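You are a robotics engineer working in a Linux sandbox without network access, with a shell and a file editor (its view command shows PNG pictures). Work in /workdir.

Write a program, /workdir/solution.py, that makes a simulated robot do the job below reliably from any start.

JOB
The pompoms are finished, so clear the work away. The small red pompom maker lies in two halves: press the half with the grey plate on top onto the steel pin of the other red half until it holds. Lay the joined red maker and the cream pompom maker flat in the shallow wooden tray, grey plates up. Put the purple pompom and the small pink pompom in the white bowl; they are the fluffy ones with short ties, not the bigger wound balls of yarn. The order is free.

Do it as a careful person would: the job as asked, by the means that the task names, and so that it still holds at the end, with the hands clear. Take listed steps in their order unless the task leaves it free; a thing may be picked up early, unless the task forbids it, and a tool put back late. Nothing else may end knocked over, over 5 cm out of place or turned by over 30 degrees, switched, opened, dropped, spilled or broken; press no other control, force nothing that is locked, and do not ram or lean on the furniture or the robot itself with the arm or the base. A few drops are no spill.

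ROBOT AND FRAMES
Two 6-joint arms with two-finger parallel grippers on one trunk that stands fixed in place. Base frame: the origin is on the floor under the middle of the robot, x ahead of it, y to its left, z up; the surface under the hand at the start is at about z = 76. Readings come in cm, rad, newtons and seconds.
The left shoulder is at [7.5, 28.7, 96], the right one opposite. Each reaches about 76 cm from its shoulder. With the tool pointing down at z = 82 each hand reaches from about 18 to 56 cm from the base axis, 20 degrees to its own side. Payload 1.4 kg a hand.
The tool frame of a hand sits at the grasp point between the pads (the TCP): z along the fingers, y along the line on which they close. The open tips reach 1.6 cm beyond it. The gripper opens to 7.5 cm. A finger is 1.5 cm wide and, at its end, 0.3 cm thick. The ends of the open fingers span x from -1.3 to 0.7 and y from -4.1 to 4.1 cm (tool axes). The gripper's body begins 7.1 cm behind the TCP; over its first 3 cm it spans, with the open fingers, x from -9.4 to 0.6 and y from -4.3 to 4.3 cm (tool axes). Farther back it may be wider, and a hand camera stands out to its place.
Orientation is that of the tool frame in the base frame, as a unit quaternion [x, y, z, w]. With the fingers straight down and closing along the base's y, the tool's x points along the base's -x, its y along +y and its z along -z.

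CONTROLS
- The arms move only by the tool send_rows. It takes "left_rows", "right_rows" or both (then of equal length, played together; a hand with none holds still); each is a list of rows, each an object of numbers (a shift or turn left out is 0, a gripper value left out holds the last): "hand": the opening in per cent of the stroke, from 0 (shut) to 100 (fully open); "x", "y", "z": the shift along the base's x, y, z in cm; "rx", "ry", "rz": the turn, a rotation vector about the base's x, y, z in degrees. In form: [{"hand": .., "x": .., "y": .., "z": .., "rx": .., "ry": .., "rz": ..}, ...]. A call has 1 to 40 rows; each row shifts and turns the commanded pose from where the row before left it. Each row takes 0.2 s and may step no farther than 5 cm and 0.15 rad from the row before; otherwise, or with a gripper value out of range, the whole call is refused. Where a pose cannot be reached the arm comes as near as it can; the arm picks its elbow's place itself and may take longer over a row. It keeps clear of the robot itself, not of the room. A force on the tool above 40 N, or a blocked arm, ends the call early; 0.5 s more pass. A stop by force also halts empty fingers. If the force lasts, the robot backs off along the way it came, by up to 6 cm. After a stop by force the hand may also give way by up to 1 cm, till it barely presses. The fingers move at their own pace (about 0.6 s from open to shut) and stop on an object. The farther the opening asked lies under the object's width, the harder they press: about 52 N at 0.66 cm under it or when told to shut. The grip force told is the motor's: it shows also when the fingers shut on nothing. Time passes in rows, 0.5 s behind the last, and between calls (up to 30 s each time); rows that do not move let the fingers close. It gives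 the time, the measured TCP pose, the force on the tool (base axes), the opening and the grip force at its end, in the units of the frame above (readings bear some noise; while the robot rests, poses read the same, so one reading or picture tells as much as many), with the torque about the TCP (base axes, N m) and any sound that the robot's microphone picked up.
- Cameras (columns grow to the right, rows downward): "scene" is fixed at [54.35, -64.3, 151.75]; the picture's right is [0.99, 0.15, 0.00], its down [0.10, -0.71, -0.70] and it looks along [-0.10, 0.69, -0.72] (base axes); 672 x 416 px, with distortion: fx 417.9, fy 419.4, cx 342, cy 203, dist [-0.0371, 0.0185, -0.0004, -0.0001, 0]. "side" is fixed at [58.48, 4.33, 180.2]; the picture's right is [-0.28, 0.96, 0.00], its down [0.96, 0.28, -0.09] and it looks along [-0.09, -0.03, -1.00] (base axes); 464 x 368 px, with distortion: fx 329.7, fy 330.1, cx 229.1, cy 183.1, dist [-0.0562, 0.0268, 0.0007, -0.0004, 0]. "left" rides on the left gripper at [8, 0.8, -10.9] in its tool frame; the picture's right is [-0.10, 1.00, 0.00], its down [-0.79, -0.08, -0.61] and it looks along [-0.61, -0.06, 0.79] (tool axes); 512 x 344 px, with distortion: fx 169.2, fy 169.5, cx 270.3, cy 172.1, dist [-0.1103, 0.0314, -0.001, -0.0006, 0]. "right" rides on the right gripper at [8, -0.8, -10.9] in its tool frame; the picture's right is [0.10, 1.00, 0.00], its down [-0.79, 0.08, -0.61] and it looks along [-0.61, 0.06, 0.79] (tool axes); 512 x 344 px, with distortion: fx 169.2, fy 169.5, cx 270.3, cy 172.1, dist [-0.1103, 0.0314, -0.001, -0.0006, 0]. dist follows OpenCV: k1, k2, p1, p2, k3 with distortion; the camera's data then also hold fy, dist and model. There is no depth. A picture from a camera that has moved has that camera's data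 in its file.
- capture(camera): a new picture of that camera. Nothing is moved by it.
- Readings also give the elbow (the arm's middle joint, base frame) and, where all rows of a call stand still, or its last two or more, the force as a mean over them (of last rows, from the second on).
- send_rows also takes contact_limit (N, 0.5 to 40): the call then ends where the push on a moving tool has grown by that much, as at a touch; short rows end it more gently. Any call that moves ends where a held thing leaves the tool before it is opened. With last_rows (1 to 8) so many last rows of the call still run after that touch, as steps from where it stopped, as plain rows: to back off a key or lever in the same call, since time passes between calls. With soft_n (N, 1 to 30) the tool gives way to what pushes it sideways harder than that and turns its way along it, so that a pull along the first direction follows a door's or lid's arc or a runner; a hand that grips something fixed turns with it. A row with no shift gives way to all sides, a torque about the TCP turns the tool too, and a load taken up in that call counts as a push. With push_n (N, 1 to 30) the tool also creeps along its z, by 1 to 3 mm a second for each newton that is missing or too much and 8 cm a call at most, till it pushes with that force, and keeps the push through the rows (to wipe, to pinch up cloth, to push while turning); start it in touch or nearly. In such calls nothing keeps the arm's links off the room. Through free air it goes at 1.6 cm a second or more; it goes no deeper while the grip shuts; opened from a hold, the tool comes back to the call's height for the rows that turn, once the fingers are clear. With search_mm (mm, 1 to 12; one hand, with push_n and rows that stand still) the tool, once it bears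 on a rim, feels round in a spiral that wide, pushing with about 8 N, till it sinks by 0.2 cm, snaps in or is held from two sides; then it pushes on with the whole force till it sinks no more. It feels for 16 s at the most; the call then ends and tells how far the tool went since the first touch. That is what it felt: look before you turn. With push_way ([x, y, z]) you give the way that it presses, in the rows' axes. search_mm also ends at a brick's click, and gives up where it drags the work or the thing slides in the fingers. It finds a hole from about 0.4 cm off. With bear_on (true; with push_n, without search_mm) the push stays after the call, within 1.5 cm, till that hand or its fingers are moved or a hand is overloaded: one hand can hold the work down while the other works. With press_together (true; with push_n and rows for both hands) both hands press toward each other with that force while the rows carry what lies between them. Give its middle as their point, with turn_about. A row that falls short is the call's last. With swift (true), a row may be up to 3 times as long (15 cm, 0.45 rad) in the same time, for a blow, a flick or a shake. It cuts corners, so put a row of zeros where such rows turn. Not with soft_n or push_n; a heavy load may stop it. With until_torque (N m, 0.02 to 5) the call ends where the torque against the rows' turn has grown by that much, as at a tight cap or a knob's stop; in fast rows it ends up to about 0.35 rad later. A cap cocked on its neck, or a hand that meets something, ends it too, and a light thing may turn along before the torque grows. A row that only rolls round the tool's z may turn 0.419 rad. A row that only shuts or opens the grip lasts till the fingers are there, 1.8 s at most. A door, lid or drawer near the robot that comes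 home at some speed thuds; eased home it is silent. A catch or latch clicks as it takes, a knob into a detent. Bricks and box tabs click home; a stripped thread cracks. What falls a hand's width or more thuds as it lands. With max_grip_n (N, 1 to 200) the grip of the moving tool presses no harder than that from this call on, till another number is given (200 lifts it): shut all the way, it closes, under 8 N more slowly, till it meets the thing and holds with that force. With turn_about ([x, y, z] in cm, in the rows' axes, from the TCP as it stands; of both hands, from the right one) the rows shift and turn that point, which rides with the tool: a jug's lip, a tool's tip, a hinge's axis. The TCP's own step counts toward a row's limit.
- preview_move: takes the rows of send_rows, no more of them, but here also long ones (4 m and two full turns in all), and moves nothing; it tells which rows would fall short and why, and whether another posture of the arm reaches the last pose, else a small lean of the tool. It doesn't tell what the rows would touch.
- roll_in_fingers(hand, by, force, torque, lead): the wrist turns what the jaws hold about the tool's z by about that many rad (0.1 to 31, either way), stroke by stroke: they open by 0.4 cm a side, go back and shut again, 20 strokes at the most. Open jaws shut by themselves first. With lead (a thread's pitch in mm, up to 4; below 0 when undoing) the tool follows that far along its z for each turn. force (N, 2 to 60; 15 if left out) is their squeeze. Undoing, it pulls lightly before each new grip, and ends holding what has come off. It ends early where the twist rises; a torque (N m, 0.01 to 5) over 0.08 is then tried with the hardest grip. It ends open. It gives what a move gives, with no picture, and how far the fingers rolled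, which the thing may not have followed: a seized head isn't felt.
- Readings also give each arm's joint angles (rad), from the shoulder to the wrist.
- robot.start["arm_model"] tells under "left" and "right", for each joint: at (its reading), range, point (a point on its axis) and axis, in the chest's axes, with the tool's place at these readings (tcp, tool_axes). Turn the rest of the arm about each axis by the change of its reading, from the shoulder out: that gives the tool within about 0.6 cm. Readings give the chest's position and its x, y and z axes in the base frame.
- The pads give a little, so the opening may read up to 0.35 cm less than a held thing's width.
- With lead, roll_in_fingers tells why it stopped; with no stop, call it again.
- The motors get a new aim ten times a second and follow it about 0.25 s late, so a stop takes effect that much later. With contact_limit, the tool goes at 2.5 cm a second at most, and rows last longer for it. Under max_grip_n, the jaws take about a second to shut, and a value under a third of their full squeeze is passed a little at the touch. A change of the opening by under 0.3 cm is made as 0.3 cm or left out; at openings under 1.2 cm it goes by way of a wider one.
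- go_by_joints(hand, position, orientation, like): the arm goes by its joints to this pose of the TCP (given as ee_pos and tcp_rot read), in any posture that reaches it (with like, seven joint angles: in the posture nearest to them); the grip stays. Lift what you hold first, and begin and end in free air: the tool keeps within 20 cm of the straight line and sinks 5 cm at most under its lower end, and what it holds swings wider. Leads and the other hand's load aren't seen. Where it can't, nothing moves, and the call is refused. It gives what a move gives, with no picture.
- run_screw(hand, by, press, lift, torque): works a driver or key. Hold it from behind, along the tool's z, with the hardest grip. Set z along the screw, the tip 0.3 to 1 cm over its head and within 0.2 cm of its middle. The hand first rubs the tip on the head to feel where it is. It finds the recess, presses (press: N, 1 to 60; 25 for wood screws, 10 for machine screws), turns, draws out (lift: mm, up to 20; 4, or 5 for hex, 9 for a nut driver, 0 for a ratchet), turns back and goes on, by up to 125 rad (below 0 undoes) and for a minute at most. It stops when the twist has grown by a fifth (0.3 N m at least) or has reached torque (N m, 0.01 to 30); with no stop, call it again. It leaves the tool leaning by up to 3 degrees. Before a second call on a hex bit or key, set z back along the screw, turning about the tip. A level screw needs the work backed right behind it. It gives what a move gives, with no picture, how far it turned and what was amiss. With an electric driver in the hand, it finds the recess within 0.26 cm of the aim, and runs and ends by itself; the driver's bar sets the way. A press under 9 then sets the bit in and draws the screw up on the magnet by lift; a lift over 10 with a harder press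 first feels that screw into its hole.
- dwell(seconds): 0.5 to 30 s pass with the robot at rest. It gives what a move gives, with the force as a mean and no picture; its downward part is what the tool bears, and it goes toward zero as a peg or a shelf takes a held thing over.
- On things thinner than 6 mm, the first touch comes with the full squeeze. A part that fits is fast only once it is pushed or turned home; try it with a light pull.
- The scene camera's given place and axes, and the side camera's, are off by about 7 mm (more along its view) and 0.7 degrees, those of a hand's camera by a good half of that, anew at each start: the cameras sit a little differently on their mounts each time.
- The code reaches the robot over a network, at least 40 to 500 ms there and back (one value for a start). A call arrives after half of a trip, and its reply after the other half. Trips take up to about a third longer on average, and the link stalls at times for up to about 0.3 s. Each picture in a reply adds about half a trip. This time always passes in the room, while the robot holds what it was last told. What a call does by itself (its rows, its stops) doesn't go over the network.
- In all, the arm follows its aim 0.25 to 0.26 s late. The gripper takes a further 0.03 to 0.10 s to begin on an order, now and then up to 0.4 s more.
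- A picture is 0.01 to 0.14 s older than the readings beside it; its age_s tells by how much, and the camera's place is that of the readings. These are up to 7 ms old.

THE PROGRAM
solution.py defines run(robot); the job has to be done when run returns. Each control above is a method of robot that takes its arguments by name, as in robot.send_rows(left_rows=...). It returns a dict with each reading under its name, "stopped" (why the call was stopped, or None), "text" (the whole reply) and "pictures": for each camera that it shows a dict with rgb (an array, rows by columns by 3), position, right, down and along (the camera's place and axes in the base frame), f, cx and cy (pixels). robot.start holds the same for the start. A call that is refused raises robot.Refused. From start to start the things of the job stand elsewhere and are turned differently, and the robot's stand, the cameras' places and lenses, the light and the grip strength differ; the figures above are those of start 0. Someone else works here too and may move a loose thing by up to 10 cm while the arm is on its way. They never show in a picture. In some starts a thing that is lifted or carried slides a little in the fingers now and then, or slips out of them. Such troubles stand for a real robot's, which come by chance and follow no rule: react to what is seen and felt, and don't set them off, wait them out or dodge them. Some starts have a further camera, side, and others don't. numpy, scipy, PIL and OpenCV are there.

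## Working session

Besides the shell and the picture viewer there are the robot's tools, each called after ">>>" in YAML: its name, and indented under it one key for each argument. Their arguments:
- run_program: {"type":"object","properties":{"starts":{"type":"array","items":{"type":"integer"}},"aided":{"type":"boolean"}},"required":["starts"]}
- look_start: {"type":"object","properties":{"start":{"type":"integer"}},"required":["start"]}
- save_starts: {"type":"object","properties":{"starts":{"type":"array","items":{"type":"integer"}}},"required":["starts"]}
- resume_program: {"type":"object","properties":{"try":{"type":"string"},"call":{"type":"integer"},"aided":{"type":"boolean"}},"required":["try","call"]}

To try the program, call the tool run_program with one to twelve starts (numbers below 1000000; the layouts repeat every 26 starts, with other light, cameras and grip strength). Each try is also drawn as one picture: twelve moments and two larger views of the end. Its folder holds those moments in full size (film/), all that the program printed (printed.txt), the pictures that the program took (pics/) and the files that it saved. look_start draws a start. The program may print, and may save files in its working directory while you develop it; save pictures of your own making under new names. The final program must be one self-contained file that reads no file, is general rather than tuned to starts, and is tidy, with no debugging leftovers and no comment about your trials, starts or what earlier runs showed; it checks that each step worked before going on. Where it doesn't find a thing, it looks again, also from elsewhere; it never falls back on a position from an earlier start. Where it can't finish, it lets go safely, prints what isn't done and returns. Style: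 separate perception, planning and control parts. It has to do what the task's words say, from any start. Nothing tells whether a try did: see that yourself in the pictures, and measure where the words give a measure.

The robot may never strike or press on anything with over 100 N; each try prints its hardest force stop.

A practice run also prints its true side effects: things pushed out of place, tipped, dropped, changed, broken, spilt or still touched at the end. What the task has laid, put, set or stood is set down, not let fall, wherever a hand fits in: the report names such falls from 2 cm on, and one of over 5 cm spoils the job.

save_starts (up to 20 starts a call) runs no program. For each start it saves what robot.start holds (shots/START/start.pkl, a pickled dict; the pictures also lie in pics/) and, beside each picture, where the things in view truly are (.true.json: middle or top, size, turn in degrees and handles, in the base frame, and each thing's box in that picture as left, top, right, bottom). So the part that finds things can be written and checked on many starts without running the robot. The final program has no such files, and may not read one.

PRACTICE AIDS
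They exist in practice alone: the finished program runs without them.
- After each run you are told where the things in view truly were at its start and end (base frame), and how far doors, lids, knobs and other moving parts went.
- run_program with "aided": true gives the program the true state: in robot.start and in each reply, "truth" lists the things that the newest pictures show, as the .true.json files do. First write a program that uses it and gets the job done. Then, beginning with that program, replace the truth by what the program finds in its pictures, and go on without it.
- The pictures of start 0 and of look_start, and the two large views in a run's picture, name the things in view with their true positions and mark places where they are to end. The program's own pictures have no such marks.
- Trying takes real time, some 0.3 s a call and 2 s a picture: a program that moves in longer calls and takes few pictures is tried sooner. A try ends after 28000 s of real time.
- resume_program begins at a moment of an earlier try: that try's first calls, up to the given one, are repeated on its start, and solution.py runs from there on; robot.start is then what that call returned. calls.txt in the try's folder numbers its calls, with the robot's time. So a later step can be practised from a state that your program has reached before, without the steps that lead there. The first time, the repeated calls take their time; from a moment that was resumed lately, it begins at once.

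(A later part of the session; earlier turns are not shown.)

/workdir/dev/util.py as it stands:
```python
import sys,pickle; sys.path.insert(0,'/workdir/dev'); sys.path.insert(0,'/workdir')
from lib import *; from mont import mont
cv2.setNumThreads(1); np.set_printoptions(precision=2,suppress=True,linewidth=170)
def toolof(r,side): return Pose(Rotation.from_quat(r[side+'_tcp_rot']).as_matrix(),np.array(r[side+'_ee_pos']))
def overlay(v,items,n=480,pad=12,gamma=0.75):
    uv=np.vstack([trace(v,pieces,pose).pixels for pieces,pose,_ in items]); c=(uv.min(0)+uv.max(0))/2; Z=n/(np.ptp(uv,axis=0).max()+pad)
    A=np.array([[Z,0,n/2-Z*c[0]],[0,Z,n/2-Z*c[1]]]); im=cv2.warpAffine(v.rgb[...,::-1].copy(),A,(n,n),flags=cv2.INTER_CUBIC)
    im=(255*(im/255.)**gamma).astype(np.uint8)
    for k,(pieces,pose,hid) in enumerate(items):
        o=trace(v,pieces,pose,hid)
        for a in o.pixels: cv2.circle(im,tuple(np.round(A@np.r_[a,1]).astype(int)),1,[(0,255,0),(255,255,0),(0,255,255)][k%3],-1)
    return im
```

```bash
cd /workdir && sed -n 330,620p src/c_perception.py; cat dev/trace.py
```

```text
class TopView:
    """A picture laid out flat, at some height over the part of the table that the arms can reach."""
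    STEP = 0.3
    GRID = np.moveaxis(np.mgrid[12:84:STEP, -62:62:STEP], 0, -1)

    def __init__(self, view, height):
        self.points = np.dstack([self.GRID, np.full(self.GRID.shape[:2], TABLE_Z + height)])
        pixels = view.project(self.points)
        sight = self.points - view.camera.pos
        fine_enough = length(sight) < view.lens[0, 0] / 2.2
        self.seen = (view.shows(pixels) & (sight @ view.camera.normal > 1) & fine_enough).astype(np.float32)
        self.channels = view.sample(pixels)

    def mean_in_ring(self, values, inner, outer):
        half = int(outer / self.STEP) + 1
        distance = self.STEP * length(np.moveaxis(np.mgrid[-half:half + 1, -half:half + 1], 0, -1))
        kernel = ((distance >= inner) & (distance <= outer)).astype(np.float32)
        total = cv2.filter2D((values * self.seen).astype(np.float32), -1, kernel, borderType=cv2.BORDER_CONSTANT)
        seen = cv2.filter2D(self.seen, -1, kernel, borderType=cv2.BORDER_CONSTANT)
        return total / np.maximum(seen, 0.6 * kernel.sum())

    def peaks(self, response, least, apart, count):
        response, found = response.copy(), []
        while len(found) < count and response.max() > least:
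            found.append(np.unravel_index(response.argmax(), response.shape))
            response[length(self.GRID - self.GRID[found[-1]]) < apart] = 0
        return found


def blob_guesses(view, kind):
    """Places where a patch of the thing's colour and about its size stands out."""
    colour, points = ("red", [kind.middle]) if kind in (PLATE_HALF, RED_MAKER) else kind.swatches[0]
    top = TopView(view, points[0][2])
    share = colour_share(top.channels, colour)
    response = top.mean_in_ring(share, 0, kind.radius) - top.mean_in_ring(share, kind.radius + 1.0, kind.radius + 2.5)
    return [Pose.flat(*top.GRID[peak], TABLE_Z) for peak in top.peaks(response, 0.12, kind.radius + 2.0, 5)]


def tray_guesses(view):
    """Poses at which the brightness drops outward along all four sides of the tray's rim."""
    top = TopView(view, TRAY.height)
    brightness = cv2.GaussianBlur(np.log(np.abs(top.channels[..., 0]) + 0.15), (0, 0), 1.2)
    slope = np.dstack(np.gradient(brightness)) * cv2.erode(top.seen, np.ones((5, 5)))[..., None]
    yaws, responses = np.arange(0, np.pi, np.radians(3)), []
    half = int(length(TRAY_OUTER) / top.STEP) + 2
    for yaw in yaws:
        corners = Pose.flat(0, 0, 0, yaw)(prism(rectangle(*TRAY_OUTER), 0.0))[:, :2]
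        sides = []
        for a, b in zip(corners, np.roll(corners, -1, axis=0)):
            kernel = np.zeros((2 * half + 1, 2 * half + 1), np.float32)
            cv2.line(kernel, *(tuple(int(v) for v in (half + end[::-1] / top.STEP).round()) for end in (a, b)), 1.0)
            inward = -(a + b) / length(a + b)
            rise = (slope @ inward / 0.04).clip(0, 1).astype(np.float32)
            sides.append(cv2.filter2D(rise, -1, kernel / kernel.sum(), borderType=cv2.BORDER_CONSTANT))
        responses.append(np.mean(sides, axis=0) - 0.25 * np.std(sides, axis=0))
    best = np.argmax(responses, axis=0)
    return [Pose.flat(*top.GRID[peak], TABLE_Z, yaws[best[peak]])
            for peak in top.peaks(np.max(responses, axis=0), 0.35, 4.0, 3)]


def search(view, kind, hidden_by=()):
    """All that may be this kind of thing in the picture."""
    if kind is TRAY:
        return [refind(view, kind, guess, hidden_by) for guess in tray_guesses(view)]
    yaws = np.arange(0, np.pi, np.pi / 15) if kind.form == "maker" else [0.0]
    return [match_resting(view, kind, guess, 1.5, yaws, hidden_by) for guess in blob_guesses(view, kind)]


def refind(view, kind, expected, hidden_by=()):
    """The thing at about its expected pose."""
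    turns = np.radians([0, -3, 3, -7, 7, -13, 13]) if kind.half_length else np.zeros(1)
    return match_resting(view, kind, expected, 1.5, expected.yaw + turns, hidden_by)


def find_near(view, kind, expected, hidden_by=()):
    """The thing in a hand's picture, where it is expected or where it has been moved to; None if it does not show."""
    best = refind(view, kind, expected, hidden_by)
    if best.score < (0.78 if kind in (TRAY, BOWL) else 0.55):
        others = search(view, kind, hidden_by)
        if kind in (TRAY, BOWL):
            others += [refind(view, kind, expected.shifted(distance * along(angle)), hidden_by)
                       for distance in (3.0, 7.5) for angle in np.radians(np.arange(0, 360, 45))]
        best = max([best] + [other for other in others if apart(other.pose, expected) < 18],
                   key=lambda sighting: sighting.score)
        if kind.half_length:
            best.pose = Pose.flat(*best.pose.pos, expected.yaw + wrap(best.pose.yaw - expected.yaw, np.pi))
    return best if best.score > {"pompom": LEAST_SCORE, "maker": 0.45}.get(kind.form, 0.55) else None


def most_likely(views, kind, weight):
    """The place that the views agree on best, as the name of the steepest view that shows it well and the pose."""
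    found = {name: search(view, kind) for name, view in views.items()}

    def backing(pose):
        return [max([other.score for other in others if apart(other.pose, pose) < 6], default=0.0)
                for others in found.values()]

    def worth(pose):
        return weight(pose) * (max(backing(pose)) + sum(backing(pose))) / 2

    def slant(pair):
        camera = views[pair[0]].camera
        return apart(camera, pair[1]) / (camera.pos[2] - TABLE_Z)

    best = max((sighting.pose for sightings in found.values() for sighting in sightings), key=worth, default=None)
    if best is None or worth(best) < LEAST_SCORE:
        return None, None
    return min([(name, sighting.pose) for name, sightings in found.items() for sighting in sightings
                if apart(sighting.pose, best) < 6 and sighting.score > 0.7 * max(backing(best))], key=slant)


def bareness(views):
    """A function that tells how surely the table is bare round a point, from 0 to 1."""
    tops = [TopView(view, 0.0) for view in views]
    bare = np.max([top.mean_in_ring(colour_share(top.channels, "wood"), 0, 5.0) for top in tops], axis=0)
    return lambda point: bare[tuple(((point[:2] - TopView.GRID[0, 0]) / TopView.STEP).round().astype(int))]


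def cover(view, kind, pose):
    """The parts of the picture that a thing hides."""
    return [Hull(view, pose(piece.points)) for piece in kind.shape if piece.layer != MARK]


def find_in_bowl(view, kind, bowl):
    """Where the pompom lies in the bowl, by its colour within the rim; None if it does not show there."""
    step = 0.25
    grid = np.mgrid[-7:7:step, -7:7:step].reshape(2, -1).T
    grid = grid[length(grid) < BOWL_INSIDE[-1, 0] - 0.5]
    pixels = view.project(bowl(np.c_[grid, np.full(len(grid), BOWL.height)]))
    share = colour_share(view.sample(pixels), kind.swatches[0][0]) * view.shows(pixels)
    if share.sum() * step ** 2 < 0.35 * kind.radius ** 2:
        return None
    foot = bowl.pos[2] + BOWL_INSIDE[1, 1]
    offset = (view.on_plane(share @ pixels / share.sum(), foot + kind.grip_height) - bowl.pos)[:2]
    offset *= min(1.0, (6.0 - kind.radius) / (length(offset) + 1e-9))
    return Pose.flat(*(bowl.pos[:2] + offset), foot)


def shows_colour(view, kind, pose):
    colour, points = kind.swatches[0]
    return share_at(view, view.project(pose(points)), colour, unseen=0.0) > 0.35


def find_hold(view, kind, hold):
    """A maker's hold as the hand's own picture shows it, after any sliding; None if it is not between the fingers."""
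    expected = view.tool @ hold.inverse()
    best = fit_outline(view, kind.shape, expected, None, ())
    starts = [((0, 0, 0), (3, 2, 2))] + [((x, 0, z), (7, 5, 3, 2, 2)) for z in (0, 0.8) for x in (0, 0.7, -0.7)]
    for slide, reaches in starts:
        start = expected.shifted(view.tool.rot @ slide)
        match = fit_outline(view, kind.shape, start, near_prior(start, 0.08, 0.4), reaches)
        if match.score > best.score + 0.06:
            best = match
        if best.score > 0.65:
            break
    return best.pose.inverse() @ view.tool if best.score > LEAST_SCORE else None


def find_beneath(view, pin, plate):
    """The pin half, mostly hidden by the plate half that is held above it."""
    return fit_outline(view, PIN_HALF.shape, pin, near_prior(pin, 0.015, 0.3), (6, 4, 3, 2, 2),
                       cover(view, PLATE_HALF, plate))


def hangs_on(view, pin, plate):
    """Whether the pin half shows right under the lifted plate half, and no longer where it lay."""
    joined = plate @ Pose.flat(0, 0, -JOINED_LIFT)
    side = view.project(joined(circle(RED_SIZE.ring, 1.4, count=72)))
    top = view.project(pin(lathe([(1.2, 1.5), (1.6, 1.5), (2.0, 1.5)])))
    return (share_at(view, side, "red", cover(view, PLATE_HALF, plate)) > 0.25
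            and share_at(view, top, "red", cover(view, RED_MAKER, joined)) < 0.25)


def without(world, *kinds):
    return {kind: pose for kind, pose in world.items() if kind not in kinds}


class Scene:
    """What is known of the things. A hand's close look counts first, and shows how far off the fixed cameras are."""

    def __init__(self, bases):
        self.bases = np.array(bases)
        self.things = [PLATE_HALF, PIN_HALF, CREAM_MAKER, PURPLE_POMPOM, PINK_POMPOM]
        self.world = {}
        self.stowed = {}
        self.seen_only_by = {}
        self.camera_errors = defaultdict(lambda: [np.zeros(3)])
        self.doubted = []
        self.bareness = None

    @property
    def loose(self):
        return [kind for kind in self.things if kind not in self.stowed]

    def contents(self, home):
        return [kind for kind in self.stowed if HOMES[kind] is home]

    def place(self, kind, pose):
        """Note a thing's pose; what lies in it goes along."""
        if kind in self.world and kind.half_length:
            pose = Pose.flat(*pose.pos, self.world[kind].yaw + wrap(pose.yaw - self.world[kind].yaw, np.pi))
        self.world[kind] = pose
        self.world.update({thing: pose @ self.stowed[thing] for thing in self.contents(kind)})

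    def merge_halves(self, pose):
        for half in (PLATE_HALF, PIN_HALF):
            self.things.remove(half)
            self.world.pop(half, None)
            self.seen_only_by.pop(half, None)
        self.things.insert(0, RED_MAKER)
        self.world[RED_MAKER] = pose

    def doubt(self, kind):
        self.doubted.append((kind, self.world[kind]))

    def credit(self, kind, pose):
        """How far to believe a sighting: less out of reach, far from the last one, or where a close look failed."""
        distance = length((pose.pos - self.bases)[:, :2]).min()
        moved = apart(pose, self.world[kind]) if kind in self.world else 0.0
        doubts = sum(other is kind and apart(pose, place) < 5 for other, place in self.doubted)
        return ramp(distance, 84, 74) * (1.0 if moved < 18 else 0.7) * 0.8 ** doubts

    def camera_error(self, name):
        return np.median(self.camera_errors[name], axis=0)

    def survey(self, pictures):
        """Take in the fixed cameras' pictures, and give the things that they do not show."""
        views = {name: View(picture, camera_pose(picture).shifted(self.camera_error(name)))
                 for name, picture in pictures.items()}
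        self.bareness = bareness(views.values())
        self.seen_only_by = {}
        for kind in [TRAY, BOWL] + self.loose:
            name, pose = most_likely(views, kind, partial(self.credit, kind))
            if name:
                self.place(kind, Pose.flat(*pose.pos[:2], TABLE_Z, pose.yaw))
                self.seen_only_by[kind] = name
        return [kind for kind in [TRAY, BOWL] + self.loose if kind not in self.seen_only_by]

    def discover(self, view, kind):
        """Look for a thing anywhere in a hand's picture, and tell whether it shows."""
        _, pose = most_likely({"hand": view}, kind, partial(self.credit, kind))
        if pose is not None:
            self.place(kind, Pose.flat(*pose.pos[:2], TABLE_Z, pose.yaw))
        return pose is not None

    def correct(self, kind, pose):
        """Note a close look's pose, and shift by its news what only the same fixed camera has shown."""
        name = self.seen_only_by.pop(kind, None)
        if name and apart(pose, self.world[kind]) < 7:
            before = self.camera_error(name)
            self.camera_errors[name].append(before + (pose.pos - self.world[kind].pos) * [1, 1, 0])
            for other in [other for other, camera in self.seen_only_by.items() if camera == name]:
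                self.place(other, self.world[other].shifted(self.camera_error(name) - before))
        self.place(kind, pose)

    def sight(self, view, kind, hidden_by=()):
        inside = [hull for thing in self.contents(kind) for hull in cover(view, thing, self.world[thing])]
        return find_near(view, kind, self.world[kind], [*hidden_by, *inside])

    def sight_neighbours(self, view, known, hidden_by):
        """Correct the places of the things round the hand, other than those known, where it has a good view of them."""
        for kind, pose in without(self.world, *known, *self.stowed).items():
            steep = view.camera.pos[2] - TABLE_Z - kind.height > 0.25 * apart(view.camera, pose)
            if steep and apart(pose, view.tool) < 17 + max(kind.radius, kind.half_length):
                wide = kind in self.seen_only_by and kind is not TRAY
                sighting = self.sight(view, kind, hidden_by) if wide else refind(view, kind, pose, hidden_by)
                if sighting and sighting.score > 0.6 and sighting.seen_share > 0.65 and apart(sighting.pose, pose) < 12:
                    self.correct(kind, sighting.pose)

    def seems_home(self, kind):
        if kind not in HOMES:
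            return False
        local = self.world[HOMES[kind]].inverse()(self.world[kind].pos)[:2]
        return (np.abs(local) < TRAY_INNER - 2).all() if HOMES[kind] is TRAY else length(local) < BOWL.radius

    def take_stock(self, view, kind):
        """Note whether the thing lies in its home as it should. The view has just shown that home and is level."""
        home = self.world[HOMES[kind]]
        self.stowed.pop(kind, None)
        self.seen_only_by.pop(kind, None)
        if kind.form == "pompom":
            pose, flat = find_in_bowl(view, kind, home), True
        else:
            sighting = find_near(view, kind, self.world.get(kind, home))
            pose = sighting and sighting.pose
            flat = sighting and length(rotation_vector(sighting.turn)) < 0.14 and pose.pos[2] < home.pos[2] + 1.6
        if pose:
            self.place(kind, pose)
            if flat and self.seems_home(kind):
                self.stowed[kind] = home.inverse() @ self.world[kind]


# ---------------------------------------------------------------- dev tracing
import pickle, time, traceback, sys
np.set_printoptions(precision=2, suppress=True, linewidth=200)
LOG = []; TRUTH = {}; CALLS = [0]; TRACE = open('trace.txt', 'w')
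def say(*a): print(*a, file=TRACE, flush=True)
def _truth(r):
    for t in r.get('truth') or []:
        n = t['name']; k = None
        if n == 'pompom maker' and t['size'][0] < 8: k = 'pin'
        elif n == 'pompom maker half' and t['size'][0] < 8: k = 'half'
        elif n == 'pompom maker half' and t['size'][0] < 10.5: k = 'cream'
        elif n == 'wooden tray' and 'centre' in t: k = 'tray'
        elif n == 'bowl': k = 'bowl'
        elif n == 'pompom':
            c = np.array(t['corners']); k = 'purple' if np.linalg.norm(c[0] - c[2]) > 5.4 else 'pink'
        if k: TRUTH[k] = t
KEY = {PIN_HALF: 'pin', PLATE_HALF: 'half', RED_MAKER: 'pin', CREAM_MAKER: 'cream', TRAY: 'tray', BOWL: 'bowl', PURPLE_POMPOM: 'purple', PINK_POMPOM: 'pink'}
SHORT = {**KEY, RED_MAKER: 'red'}
def _tp(kind):
    t = TRUTH.get(KEY[kind])
    return np.array(t.get('centre', t.get('top'))) if t else None
def _te(kind, pose):
    t = _tp(kind)
    return '' if t is None else f'err {(pose.pos - t)[:2].round(1)}'
class Spy:
    def __init__(s, robot): s.r = robot; s.start = robot.start; s.Refused = robot.Refused
    def capture(s, camera):
        r = s.r.capture(camera=camera); CALLS[0] += 1; TRUTH.clear() if camera != 'side' else None; _truth(r)
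        LOG.append(dict(call=CALLS[0], camera=camera, picture=r['pictures'][camera], truth=dict(TRUTH))); return r
    def send_rows(s, **kw):
        r = s.r.send_rows(**kw); CALLS[0] += 1
        extra = [l for l in r['text'].split('\n') if l and not l.startswith(('left_', 'right_', 'chest', 'time_s', 'left joints', 'right joints', 'truth', 'stops so far'))]
        if extra: say(f'   #{CALLS[0]} TEXT', [e[:260] for e in extra])
        return r
    def go_by_joints(s, **kw):
        try: r = s.r.go_by_joints(**kw)
        except Exception as e: say('   GO REFUSED', str(e)[:200]); raise
        CALLS[0] += 1; say(f'   #{CALLS[0]} GO', kw['position'], r[kw['hand'] + '_ee_pos'], r['stopped']); return r
    def __getattr__(s, n): return getattr(s.r, n)
def _wrap(owner, name, after):
    f = getattr(owner, name) if isinstance(owner, type) else owner[name]
    def g(*a, **k):
        out = f(*a, **k); after(out, *a, **k); return out
    setattr(owner, name, g) if isinstance(owner, type) else owner.__setitem__(name, g)
MOVES = open('moves.txt', 'w')
def _sent(arm, what):
    r = arm.reading; s = arm.side
    print(CALLS[0], s[0], what, 'pos', arm.pose.pos, 'lag', arm.lag, np.degrees(rotation_vector(arm.pose.rot @ arm.command.rot.T)).round(1), 'F', r[s + '_contact_force'], 'w', arm.opening, r[s + '_grip_force'], 't', r['time_s'], file=MOVES, flush=True)
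def _caller():
    f = sys._getframe(3); n = []
    while f and len(n) < 2:
        if f.f_code.co_name not in ('g', 'nudge', '<lambda>'): n.append(f.f_code.co_name)
        f = f.f_back
    return '<'.join(n)
_wrap(Arm, 'follow', lambda o, arm, p, stride: _sent(arm, _caller()))
_wrap(Arm, 'open', lambda o, arm, *a: _sent(arm, 'open'))
_wrap(Arm, 'look', lambda v, arm: LOG[-1].update(tool=(v.tool.rot, v.tool.pos), mount=(arm.mount.rot, arm.mount.pos), wood=arm.wood, opening=arm.opening, load=arm.load and SHORT[arm.load], hold=arm.hold and (arm.hold.rot, arm.hold.pos), world={SHORT[k]: (p.rot, p.pos) for k, p in JOB[0].world.items()}))
G = globals(); JOB = []
def _at(): return f'   #{CALLS[0]} p{len(LOG)-1}'
def _near(o, v, kind, e, *a):
    if sys._getframe(3).f_code.co_name == 'sight_neighbours': return
    say(_at(), 'see', SHORT[kind], 'NONE' if o is None else f'{o.score:.2f} s{o.seen_share:.1f} {o.pose.pos} d {(o.pose.pos - e.pos).round(1)} tilt {np.degrees(rotation_vector(o.turn))[:2].round(1)} {_te(kind, o.pose)}')
_wrap(G, 'find_near', _near)
_correct = Scene.correct
def _corr(sc, kind, pose):
    if sys._getframe(1).f_code.co_name == 'sight_neighbours' and length(pose.pos - sc.world[kind].pos) > 1.5: say(_at(), 'nb ', SHORT[kind], f'{pose.pos} d {(pose.pos - sc.world[kind].pos).round(1)} {_te(kind, pose)}')
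    _correct(sc, kind, pose)
Scene.correct = _corr
def _hold(o, v, kind, h):
    if o is None or length(o.pos - h.pos) > 0.01: say(_at(), 'hold', SHORT[kind], 'NONE' if o is None else f'{o.inverse().pos} d {o.inverse().pos - h.inverse().pos} turn {np.degrees(rotation_vector(o.rot.T @ h.rot)).round(1)}')
_wrap(G, 'find_hold', _hold)
def _beneath(m, v, pin, plate):
    rel = m.pose.inverse() @ plate; t = (_tp(PLATE_HALF) - _tp(PIN_HALF)) if 'pin' in TRUTH and 'half' in TRUTH else None
    say(_at(), f'beneath {m.score:.2f} rel {m.pose.rot @ rel.pos} tilt {np.degrees(rel.tilt):.1f} toolz {v.tool.pos[2]:.2f} true {t}')
_wrap(G, 'find_beneath', _beneath)
def _hangs(o, view, pin, plate):
    joined = plate @ Pose.flat(0, 0, -JOINED_LIFT)
    say(_at(), 'hangs', o, 'side %.2f' % share_at(view, view.project(joined(circle(RED_SIZE.ring, 1.4, count=72))), "red", cover(view, PLATE_HALF, plate), unseen=-1), 'table %.2f' % share_at(view, view.project(pin(lathe([(1.2, 1.5), (1.6, 1.5), (2.0, 1.5)]))), "red", cover(view, RED_MAKER, joined), unseen=-1), 'true', (_tp(PLATE_HALF) - _tp(PIN_HALF)) if 'pin' in TRUTH and 'half' in TRUTH else None)
_wrap(G, 'hangs_on', _hangs)
_wrap(G, 'find_in_bowl', lambda o, v, kind, b: say(_at(), 'inbowl', SHORT[kind], o and f'{(o.pos - b.pos).round(1)} {_te(kind, o)}'))
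_wrap(Scene, 'survey', lambda o, sc, pics: say(f'#{CALLS[0]} p{len(LOG)-1} SURVEY', ' '.join(f'{SHORT[k]}:' + ('MISSING' if k in o else f'{sc.world[k].pos[:2].round(1)}' + ('' if _tp(k) is None else f'e{length((sc.world[k].pos - _tp(k))[:2]):.1f}')) for k in [TRAY, BOWL] + sc.loose), {n: sc.camera_error(n)[:2].round(1).tolist() for n in pics}))
_wrap(Scene, 'discover', lambda o, sc, v, kind: say(_at(), 'discover', SHORT[kind], o and sc.world[kind].pos))
_wrap(G, 'choose_errand', lambda o, r, w, kind, b: say('ERRAND', SHORT[kind], o and (SHORT[o.kind], 'relay' if o.taker else 'direct')))
_wrap(G, 'choose_onward', lambda o, *a: say('ONWARD', 'relay' if o.taker else 'direct'))
_wrap(Job, 'hover_over', lambda o, job, e: say(f'   #{CALLS[0]} grasp', o[0].side, f'lean {np.degrees(np.arccos(-o[1].rot[2, 2])):.0f} az {np.degrees(heading((job.world[e.kind] @ o[1]).rot[:, 1])) - 90:.0f}'))
_wrap(Job, 'carry', lambda o, job, arm, e: say(f'   #{CALLS[0]} place {o.berth.pos} cost {o.cost:.1f} lean {np.degrees(np.arccos(-o.tool.rot[2, 2])):.0f}'))
_wrap(Job, 'thread', lambda o, job, arm: say(f'   #{CALLS[0]} threaded {o} {(job.world[PIN_HALF].inverse() @ arm.load_pose).pos}'))
_wrap(Job, 'check', lambda o, job, *k: say(f'   #{CALLS[0]} CHECK', [SHORT[x] for x in k], o))
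_wrap(Arm, 'shut', lambda o, arm, f: say(f'   #{CALLS[0]} shut w {arm.opening} F {arm.reading[arm.side + "_grip_force"]}'))
_wrap(Arm, 'lower', lambda o, arm, t, **k: (o or length(arm.pose.pos - t.pos) > 0.35) and say(f'   #{CALLS[0]} lowered, borne {o} off {arm.pose.pos - t.pos} lag {arm.lag[2]:.1f}'))
_wrap(Arm, 'press_down', lambda o, arm, f: say(f'   #{CALLS[0]} pressed snap={o} z {arm.pose.pos[2]}'))
_wrap(Job, '__init__', lambda o, job, r: JOB.append(job))
_si = Setback.__init__
def _setback(self, *a): _si(self, *a); say(f'   #{CALLS[0]} SETBACK', *a)
Setback.__init__ = _setback
_run = run
def run(robot):
    t0 = time.process_time()
    try: _run(Spy(robot))
    except Exception: traceback.print_exc(file=sys.stdout)
    finally: pickle.dump(LOG, open('log.pkl', 'wb')); print('calls', CALLS[0], 'pictures', len(LOG), 'time', max(a.reading['time_s'] for a in JOB[0].arms.values()) if JOB else 0, 'cpu %.0f' % (time.process_time() - t0))
```

```bash
cd /workdir; ls runs | tail -8; ls runs/011_start2; cat runs/011_start2/trace.txt | tail -60
```

```text
007_start3
008_start3
009_start3
010_start3
011_start0
011_start1
011_start2
011_start4
calls.txt
film
film.png
log.pkl
moves.txt
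pics
printed.txt
solution.py
trace.txt
   #59 pressed snap=True z 79.38
   #63 p9 hold half [0.23 0.02 1.71] d [ 0.23 -0.01 -0.29] turn [-1.4  4.9  0.5]
   #63 p9 hangs True side 0.83 table 0.01 true [-0.1  0.   1.6]
ONWARD direct
   #65 p10 hold red [-0.12  0.14  3.78] d [-0.53  0.07  0.37] turn [-0.4 -4.   0.4]
   #65 p10 see tray 0.78 s0.7 [32.53  7.21 75.98] d [ 0.3 -0.6 -0. ] tilt [ 2. -1.] err [ 0.4 -0.5]
   #65 place [26.61  8.19 76.38] cost 0.2 lean 3
   #82 lowered, borne True off [0.05 0.11 1.4 ] lag 1.6
   #89 p12 see tray 0.87 s0.8 [31.96  6.79 75.97] d [-0.6 -0.4 -0. ] tilt [2.4 1.5] err [-0.1 -0.9]
   #89 p12 see red 0.79 s1.0 [25.97  7.76 76.37] d [-0. -0. -0.] tilt [-0.3  0.1] err [-0.2 -1.2]
   #89 CHECK ['red'] True
#92 p14 SURVEY tray:[32.3  7.5] bowl:[ 57.4 -28.5]e0.3 cream:[52.1 -4.3] purple:[ 60.9 -10.4]e0.2 pink:[48.5  9.7]e0.3 {'scene': [0.0, 0.0], 'side': [0.3, 0.4]}
ERRAND cream ('cream', 'direct')
   #94 p15 see cream 0.52 s1.0 [52.12 -3.59 75.76] d [ 0.1  0.7 -0.2] tilt [ 2.3 -1.4] err [0.1 0.4]
   #94 grasp right lean 28 az 81
   #98 p16 see cream 0.55 s1.0 [52.27 -3.85 75.82] d [ 0.2 -0.3  0.1] tilt [ 0.9 -0.3] err [0.3 0.1]
   #101 p17 see cream 0.55 s1.0 [52.2  -3.92 75.65] d [-0.1 -0.1 -0.2] tilt [-0.6 -0.3] err [0.2 0.1]
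   #114 shut w 6.52 F 33.8
   #117 p18 hold cream [0.22 0.01 2.11] d [-0.18 -0.09  0.15] turn [-0.1 -1.4 -0.3]
   #119 p19 see tray 0.82 s0.5 [33.16  7.41 75.37] d [ 0.6 -0.  -0.5] tilt [-0.4 -1. ] err [ 1.1 -0.3]
   #119 place [39.07  6.38 75.77] cost 0.7 lean 27
   #135 lowered, borne True off [0.25 0.41 1.81] lag 1.8
   #142 p21 see tray 0.87 s0.8 [32.02  6.86 75.95] d [-1.1 -0.5  0.6] tilt [2.4 1.4] err [-0.1 -0.8]
   #142 p21 see cream 0.58 s1.0 [38.81  6.14 76.11] d [-0.5 -0.7  0. ] tilt [0.4 0.9] err [-0.1 -0.7]
   #142 CHECK ['cream'] True
#145 p23 SURVEY tray:[32.3  7.8] bowl:[ 57.4 -28.2]e0.0 purple:[ 60.9 -10.1]e0.1 pink:[48.5 10. ]e0.2 {'scene': [0.0, 0.0], 'side': [0.3, 0.8]}
ERRAND purple ('purple', 'direct')
   #147 p24 see purple 0.97 s1.0 [ 60.41 -10.33  75.81] d [-0.5 -0.3 -0.2] tilt [0.2 1.4] err [-0.5 -0.1]
   #147 grasp right lean 35 az 15
   #151 p25 see purple 0.97 s1.0 [ 61.11 -10.4   75.48] d [ 0.7 -0.1 -0.3] tilt [-0.5 -0.6] err [ 0.2 -0.2]
   #157 p26 see purple 0.93 s1.0 [ 61.42 -10.17  75.47] d [ 0.3  0.2 -0. ] tilt [ 1.9 -3.9] err [0.5 0. ]
   #169 shut w 2.02 F 5.3
   #174 p28 see bowl 0.88 s0.8 [ 57.74 -28.21  75.62] d [ 0.4  0.  -0.4] tilt [ 0.8 -1. ] err [ 0.3 -0. ]
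   #174 place [ 58.94 -28.21  77.02] cost 4.7 lean 20
   #198 p29 see bowl 0.97 s0.8 [ 57.87 -28.15  75.32] d [ 0.1  0.1 -0.3] tilt [ 0.9 -2.2] err [0.5 0. ]
   #198 p29 inbowl purple [0.8 0.3 1.5] err [0.3 0.1]
   #198 CHECK ['purple'] True
#201 p31 SURVEY tray:[32.3  7.8] bowl:[ 57.4 -28.2]e0.0 pink:[48.4 10. ]e0.1 {'scene': [0.0, 0.0], 'side': [0.3, 0.7]}
ERRAND pink ('pink', 'direct')
   #203 p32 see pink 0.83 s1.0 [48.37  9.19 76.37] d [-0.1 -0.8  0.4] tilt [ 0.  -0.5] err [ 0.1 -0.8]
   #203 grasp right lean 35 az 75
   #207 p33 see pink 0.83 s1.0 [48.53  9.4  75.92] d [ 0.2  0.2 -0.5] tilt [ 0.4 -0. ] err [ 0.2 -0.6]
   #210 p34 see pink 0.72 s1.0 [48.61  9.87 75.74] d [ 0.1  0.5 -0.2] tilt [ 0.6 -0.1] err [ 0.3 -0.1]
   #223 lowered, borne True off [0.2  0.23 0.52] lag 1.8
   #225 shut w 1.6 F 8.2
   #230 p36 see bowl 0.87 s0.8 [ 57.66 -28.23  75.46] d [ 0.3 -0.  -0.5] tilt [ 0.9 -1.9] err [ 0.3 -0. ]
   #230 place [ 54.46 -28.23  79.77] cost 7.0 lean 20
   #250 p37 see bowl 0.96 s1.0 [ 57.81 -28.23  75.45] d [ 0.1 -0.  -0. ] tilt [ 0.7 -2.3] err [ 0.4 -0. ]
   #250 p37 nb  pink [ 54.3  -27.97  77.67] d [-0.1  0.3 -2.1] err [ 0.3 -0.1]
   #250 p37 inbowl pink [-2.6  0.3  1.5] err [ 1.2 -0. ]
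   #250 CHECK ['pink'] True
#253 p39 SURVEY tray:[40.1 -0.4] bowl:[ 57.4 -28.2]e0.0 {'scene': [0.0, 0.0], 'side': [0.3, 0.7]}
   #255 p40 see tray 0.83 s0.7 [40.35 -0.77 75.56] d [ 0.2 -0.3 -0.4] tilt [ 1.2 -1.4] err [ 0.5 -0.3]
   #255 p40 see red 0.69 s1.0 [33.5   1.92 75.9 ] d [-2.7 -1.7 -0.1] tilt [-0.2  0.3] err [ 0.4 -0.3]
   #255 p40 see cream 0.60 s1.0 [45.83 -7.04 75.59] d [ 0.5 -1.6 -0.1] tilt [0.6 0.4] err [ 0.6 -0.1]
   #255 CHECK ['red', 'cream'] True
   #257 p41 see bowl 0.96 s1.0 [ 57.85 -28.22  75.4 ] d [ 0.4 -0.  -0.6] tilt [ 0.9 -2.3] err [ 0.5 -0. ]
   #257 p41 inbowl purple [2.4 0.6 1.5] err [0.8 0.1]
   #257 p41 inbowl pink [-2.6  0.3  1.5] err [1.2 0. ]
   #257 CHECK ['purple', 'pink'] True
```

```bash
cd /workdir && cat runs/011_start1/trace.txt | tail -70
```

```text
   #136 p23 see cream 0.69 s1.0 [62.35 -3.39 75.95] d [ 0.2  1.1 -0.1] tilt [2.  0.6] err [0.3 0.6]
   #136 grasp right lean 46 az 61
   #140 p24 see cream 0.66 s1.0 [62.31 -3.5  75.86] d [-0.  -0.1 -0.1] tilt [-0.5 -0. ] err [0.3 0.5]
   #143 p25 see cream 0.48 s1.0 [62.62 -3.7  76.22] d [ 0.3 -0.2  0.4] tilt [ 2.1 -1. ] err [0.6 0.3]
   #156 lowered, borne False off [-0.23  0.04 -0.27] lag 0.6
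   #157 shut w 6.54 F 33.8
   #160 p26 hold cream [0.54 0.27 1.88] d [0.08 0.42 0.3 ] turn [-5.6  3.8  4.8]
   #162 p27 see tray 0.80 s0.6 [38.5  19.42 76.2 ] d [ 0.6 -0.5  0.2] tilt [ 1.5 -0.8] err [ 0.4 -0.4]
   #162 place [39.84 13.57 76.6 ] cost 3.2 lean 50
   #179 lowered, borne True off [0.36 0.4  1.85] lag 1.8
   #186 p29 see tray 0.90 s0.8 [38.36 19.4  75.78] d [-0.1 -0.  -0.4] tilt [2.1 0. ] err [ 0.3 -0.4]
   #186 p29 see cream 0.58 s1.0 [39.62 13.15 75.61] d [-0.6 -0.8 -1.4] tilt [0.8 1.2] err [ 0.1 -0.5]
   #186 CHECK ['cream'] True
#189 p31 SURVEY tray:[38.  19.9]e0.1 bowl:[ 66.2 -26.7]e0.7 purple:[ 71.  -10.3]e0.1 pink:[58.4 10. ]e0.1 {'scene': [1.3, 0.0], 'side': [-0.6, 0.0]}
ERRAND purple ('purple', 'direct')
   #191 p32 see purple 0.95 s1.0 [ 70.63 -10.5   76.36] d [-0.4 -0.2  0.4] tilt [-0.3  0.4] err [-0.3 -0.3]
   #191 grasp right lean 50 az 15
   #196 p33 see purple 0.93 s1.0 [ 70.92 -10.27  76.06] d [ 0.3  0.2 -0.3] tilt [-1.2  1.2] err [ 0.  -0.1]
   #199 p34 see purple 0.84 s1.0 [ 71.21 -10.12  76.03] d [ 0.3  0.2 -0. ] tilt [ 1.3 -0.4] err [0.3 0.1]
   #210 shut w 2.01 F 5.8
   #215 p36 see bowl 0.94 s0.9 [ 66.73 -27.47  75.78] d [ 0.5 -0.8 -0.2] tilt [ 2.2 -0.6] err [ 0.4 -0.1]
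   #215 place [ 67.93 -27.47  77.78] cost 7.7 lean 41
   #240 p37 see bowl 0.89 s1.0 [ 66.63 -27.3   75.73] d [-0.1  0.2 -0.1] tilt [ 2.1 -0.6] err [0.3 0.1]
   #240 p37 inbowl purple [ 1.5 -0.1  1.5] err [0.3 0.2]
   #240 CHECK ['purple'] True
#243 p39 SURVEY tray:[37.9 19.9]e0.2 bowl:[ 66.3 -27.1]e0.3 pink:[58.3 10. ]e0.0 {'scene': [1.4, -0.4], 'side': [-0.7, 0.0]}
ERRAND pink ('pink', 'direct')
   #245 p40 see pink 0.90 s1.0 [57.83  9.46 76.68] d [-0.5 -0.5  0.7] tilt [0.5 0.5] err [-0.5 -0.5]
   #245 grasp right lean 46 az 30
   #249 p41 see pink 0.87 s1.0 [57.89  9.62 76.23] d [ 0.1  0.2 -0.5] tilt [ 0.8 -0.2] err [-0.4 -0.4]
   #252 p42 see pink NONE
   #252 SETBACK the pink pompom is not where it was seen
#259 p44 SURVEY tray:[37.9 19.8]e0.2 bowl:[ 66.3 -27.1]e0.3 pink:[58.3  9.9]e0.1 {'scene': [1.4, -0.4], 'side': [-0.7, -0.1]}
ERRAND pink ('pink', 'direct')
   #261 p45 see pink 0.92 s1.0 [58.    9.4  76.54] d [-0.3 -0.5  0.5] tilt [0.5 0. ] err [-0.3 -0.6]
   #261 grasp right lean 46 az 30
   #265 p46 see pink 0.89 s1.0 [58.03  9.37 76.23] d [ 0.  -0.  -0.3] tilt [0.3 1.5] err [-0.3 -0.6]
   #268 p47 see pink NONE
   #268 SETBACK the pink pompom is not where it was seen
#275 p49 SURVEY tray:[37.9 19.7]e0.3 bowl:[ 66.3 -27.1]e0.3 pink:[58.3  9.8]e0.2 {'scene': [1.4, -0.4], 'side': [-0.7, -0.2]}
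ERRAND pink ('pink', 'direct')
   #277 p50 see pink 0.89 s1.0 [57.95  9.29 76.55] d [-0.3 -0.5  0.6] tilt [-0.2 -0.3] err [-0.4 -0.7]
   #277 grasp right lean 46 az 30
   #281 p51 see pink 0.88 s1.0 [57.91  9.62 76.22] d [-0.   0.3 -0.3] tilt [0.5 1. ] err [-0.4 -0.4]
   #284 p52 see pink 0.67 s1.0 [58.11  9.85 76.05] d [ 0.2  0.2 -0.2] tilt [-0.1  0.3] err [-0.2 -0.1]
   #295 shut w 0.93 F 8.6
   #298 SETBACK the pink pompom has not come along
   #301 place [39. -9. 76.] cost 1.1 lean 0
   #301 lowered, borne False off [-0.22  0.12 -0.4 ] lag -0.9
#316 p57 SURVEY tray:[37.8 19.5]e0.4 bowl:[ 66.3 -27.1]e0.3 pink:[39.1 -9.4]e0.7 {'scene': [1.4, -0.4], 'side': [-0.8, -0.3]}
ERRAND pink ('pink', 'direct')
   #318 p58 see pink 0.96 s1.0 [38.61 -9.22 76.91] d [-0.5  0.2  0.9] tilt [-0.8  0.4] err [-0.8 -0.4]
   #318 grasp right lean 0 az 0
   #321 p59 see pink 0.95 s1.0 [38.73 -8.94 76.76] d [ 0.1  0.3 -0.1] tilt [0.8 0.2] err [-0.7 -0.1]
   #323 p60 see pink 0.94 s1.0 [38.83 -8.98 76.63] d [ 0.1 -0.  -0.1] tilt [ 0.5 -0.2] err [-0.6 -0.2]
   #332 shut w 0.9 F 8.7
   #337 p62 see bowl 0.87 s0.9 [ 66.66 -27.39  75.74] d [ 0.3 -0.3 -0.3] tilt [ 2.  -0.4] err [0.4 0. ]
   #337 place [ 64.46 -27.39  80.57] cost 8.8 lean 35
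   #358 p63 see bowl 0.89 s1.0 [ 66.62 -27.28  75.72] d [-0.   0.1 -0. ] tilt [ 2.1 -0.3] err [0.3 0.1]
   #358 p63 inbowl pink [-1.5 -0.   1.5] err [2.5 0. ]
   #358 CHECK ['pink'] True
#361 p65 SURVEY tray:[37.8 19.7]e0.3 bowl:[ 66.4 -27.4]e0.1 {'scene': [1.5, -0.7], 'side': [-0.8, -0.2]}
   #363 p66 see tray 0.89 s0.8 [38.35 19.34 75.8 ] d [ 0.5 -0.3 -0.2] tilt [2.2 0.1] err [ 0.2 -0.5]
   #363 p66 see red 0.79 s1.0 [37.61 25.41 76.07] d [ 0.  0. -0.] tilt [-0.   0.2] 
   #363 p66 see cream 0.57 s1.0 [39.59 13.1  75.65] d [-0.  0.  0.] tilt [0.7 1.4] err [ 0.1 -0.6]
   #363 CHECK ['red', 'cream'] True
   #366 p67 see bowl 0.89 s1.0 [ 66.65 -26.99  75.66] d [ 0.2  0.4 -0.3] tilt [ 2.  -0.5] err [0.3 0.4]
   #366 p67 inbowl purple [2.5 0.2 1.5] err [1.4 0.6]
   #366 p67 inbowl pink [-1.5 -0.   1.5] err [2.5 0.3]
   #366 CHECK ['purple', 'pink'] True
```

```bash
cd /workdir && awk '$1>=200 && $1<=232' runs/011_start2/moves.txt; cat dev/show.py; cd dev && python3 show.py 011_start2 32 33 34 35 36 37
```

```text
201 r open pos [ 23.79 -46.46  97.98] lag [ 0.24 -0.11 -0.02] [-0.3 -0.1 -0.3] F [3.0, -1.2, 2.0] w 7.51 0.1 t 273.4
202 r travel<hover_over pos [48.33  9.45 87.28] lag [0.04 0.02 0.33] [-0.1 -0.3 -0.5] F [-7.2, -4.5, -0.5] w 7.51 0.0 t 286.1
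204 r approach<take pos [48.26  9.27 85.67] lag [0.01 0.17 0.7 ] [ 0.  -0.6 -0.3] F [1.5, 1.1, 2.2] w 7.51 0.0 t 288.0
205 r approach<take pos [48.3   8.98 83.76] lag [0.07 0.27 0.75] [ 0.1 -0.9 -0.2] F [3.2, 2.6, 1.4] w 7.51 0.0 t 289.0
206 r approach<take pos [48.17  8.65 82.32] lag [0.   0.24 0.44] [-0.2 -0.5 -0.2] F [-7.2, -5.8, 0.9] w 7.51 0.1 t 289.9
208 r approach<take pos [48.44  8.89 80.72] lag [0.11 0.33 0.83] [ 0.  -0.4 -0.1] F [1.1, 0.5, 2.9] w 7.51 0.2 t 291.2
209 r approach<take pos [48.38  8.85 79.95] lag [0.11 0.33 0.9 ] [ 0.2 -0.6  0. ] F [0.0, 0.7, 2.8] w 7.51 0.0 t 292.1
211 r approach<take pos [48.28  8.94 79.29] lag [-0.06  0.02  0.24] [ 0.  -0.3  0.2] F [-5.7, -4.6, 1.6] w 7.51 0.1 t 293.2
212 r approach<take pos [48.53  9.23 79.88] lag [ 0.04 -0.    0.27] [ 0.3 -0.3  0.3] F [-3.1, -2.5, 0.2] w 7.51 0.0 t 294.1
213 r lower<take pos [48.55  9.28 79.85] lag [0.09 0.01 0.54] [ 0.4 -0.4  0.3] F [-0.1, -0.7, 2.0] w 7.51 0.0 t 295.0
214 r lower<take pos [48.5   9.35 79.58] lag [0.09 0.06 0.57] [ 0.1 -0.3  0.2] F [-2.1, -2.9, 1.2] w 7.51 0.1 t 295.8
215 r lower<take pos [48.56  9.43 79.56] lag [0.17 0.16 0.85] [ 0.2 -0.5  0.3] F [4.0, 2.2, 1.1] w 7.51 0.0 t 296.7
216 r lower<take pos [48.53  9.37 79.22] lag [0.19 0.16 0.81] [ 0.2 -0.6  0.3] F [0.1, -0.1, 2.1] w 7.51 0.0 t 297.6
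217 r lower<take pos [48.56  9.35 78.85] lag [0.26 0.17 0.74] [ 0.4 -0.7  0.1] F [5.0, 2.7, 1.6] w 7.51 0.0 t 298.4
218 r lower<take pos [48.39  9.28 78.24] lag [0.14 0.12 0.43] [ 0.1 -0.4  0.1] F [-4.8, -5.3, 1.4] w 7.51 0.1 t 299.3
219 r lower<take pos [48.49  9.36 78.13] lag [0.21 0.18 0.62] [ 0.2 -0.5  0.1] F [5.8, 4.4, 1.0] w 7.51 0.0 t 300.2
220 r lower<take pos [48.55  9.43 78.1 ] lag [0.28 0.28 0.89] [ 0.5 -0.7  0.1] F [3.5, 1.7, 1.5] w 7.51 0.1 t 301.0
221 r lower<take pos [48.59  9.61 78.06] lag [0.37 0.52 1.15] [ 0.9 -1.   0.3] F [-6.9, -4.8, 2.5] w 7.51 0.1 t 301.9
222 r lower<take pos [48.65  9.55 78.1 ] lag [0.43 0.46 1.49] [ 1.  -1.1  0.1] F [-0.6, -1.5, 2.7] w 7.51 0.0 t 302.7
223 r lower<take pos [48.66  9.54 78.07] lag [0.44 0.45 1.76] [ 1.1 -1.1  0.1] F [-1.6, -2.2, 4.0] w 7.51 0.0 t 303.6
224 r relax<take pos [48.69  9.64 78.15] lag [0.03 0.1  0.08] [ 0.2 -0.1  0.2] F [-0.9, -0.9, 0.1] w 7.51 0.1 t 304.7
226 r rise<take pos [48.07  9.05 78.74] lag [-0.59 -0.49 -2.22] [-1.9  1.8  0.2] F [9.0, 7.5, -4.0] w 1.6 7.5 t 312.1
227 r rise<take pos [47.92  8.94 80.19] lag [-0.74 -0.6  -2.39] [-2.   2.   0.2] F [3.9, 3.2, -4.1] w 1.6 6.9 t 313.2
229 r travel<carry pos [ 53.91 -27.72  87.25] lag [-0.1   0.22 -0.38] [0.1 0.8 0.8] F [4.7, 0.2, 0.9] w 0.76 5.1 t 319.6
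231 r approach<put pos [ 54.2  -27.96  87.74] lag [-0.11  0.18  0.11] [-0.1 -0.3  0.4] F [-5.8, -0.3, -0.2] w 0.76 5.1 t 321.1
232 r approach<put pos [ 54.36 -27.99  87.38] lag [-0.01  0.15  0.16] [-0.1 -0.5  0.2] F [-9.0, 0.0, -0.8] w 0.76 5.4 t 322.0
"""show.py run idx... : raw pictures (upright) side by side"""
from util import *
import glob
def load(run): return pickle.load(open(glob.glob(f'/workdir/runs/{run}*/log.pkl')[0],'rb'))
KINDS={'pin':PIN_HALF,'half':PLATE_HALF,'red':RED_MAKER,'cream':CREAM_MAKER,'tray':TRAY,'bowl':BOWL,'purple':PURPLE_POMPOM,'pink':PINK_POMPOM}
def viewof(e): return View(e['picture'],Pose(*e['tool'])@Pose(*e['mount']),Pose(*e['tool']),e['opening'],e.get('wood')) if 'tool' in e else View(e['picture'],camera_pose(e['picture']))
if __name__=='__main__':
    L=load(sys.argv[1]); ims=[]
    for i in map(int,sys.argv[2:]):
        im=L[i]['picture']['rgb'][...,::-1].copy(); im=cv2.resize(im,(768,516),interpolation=cv2.INTER_CUBIC); cv2.putText(im,f'p{i}',(5,20),0,0.7,(0,255,0),2); ims.append(im)
    while len(ims)%2: ims.append(np.zeros_like(ims[0]))
    cv2.imwrite('/workdir/v/s.png',np.vstack([np.hstack(ims[k:k+2]) for k in range(0,len(ims),2)]))
```

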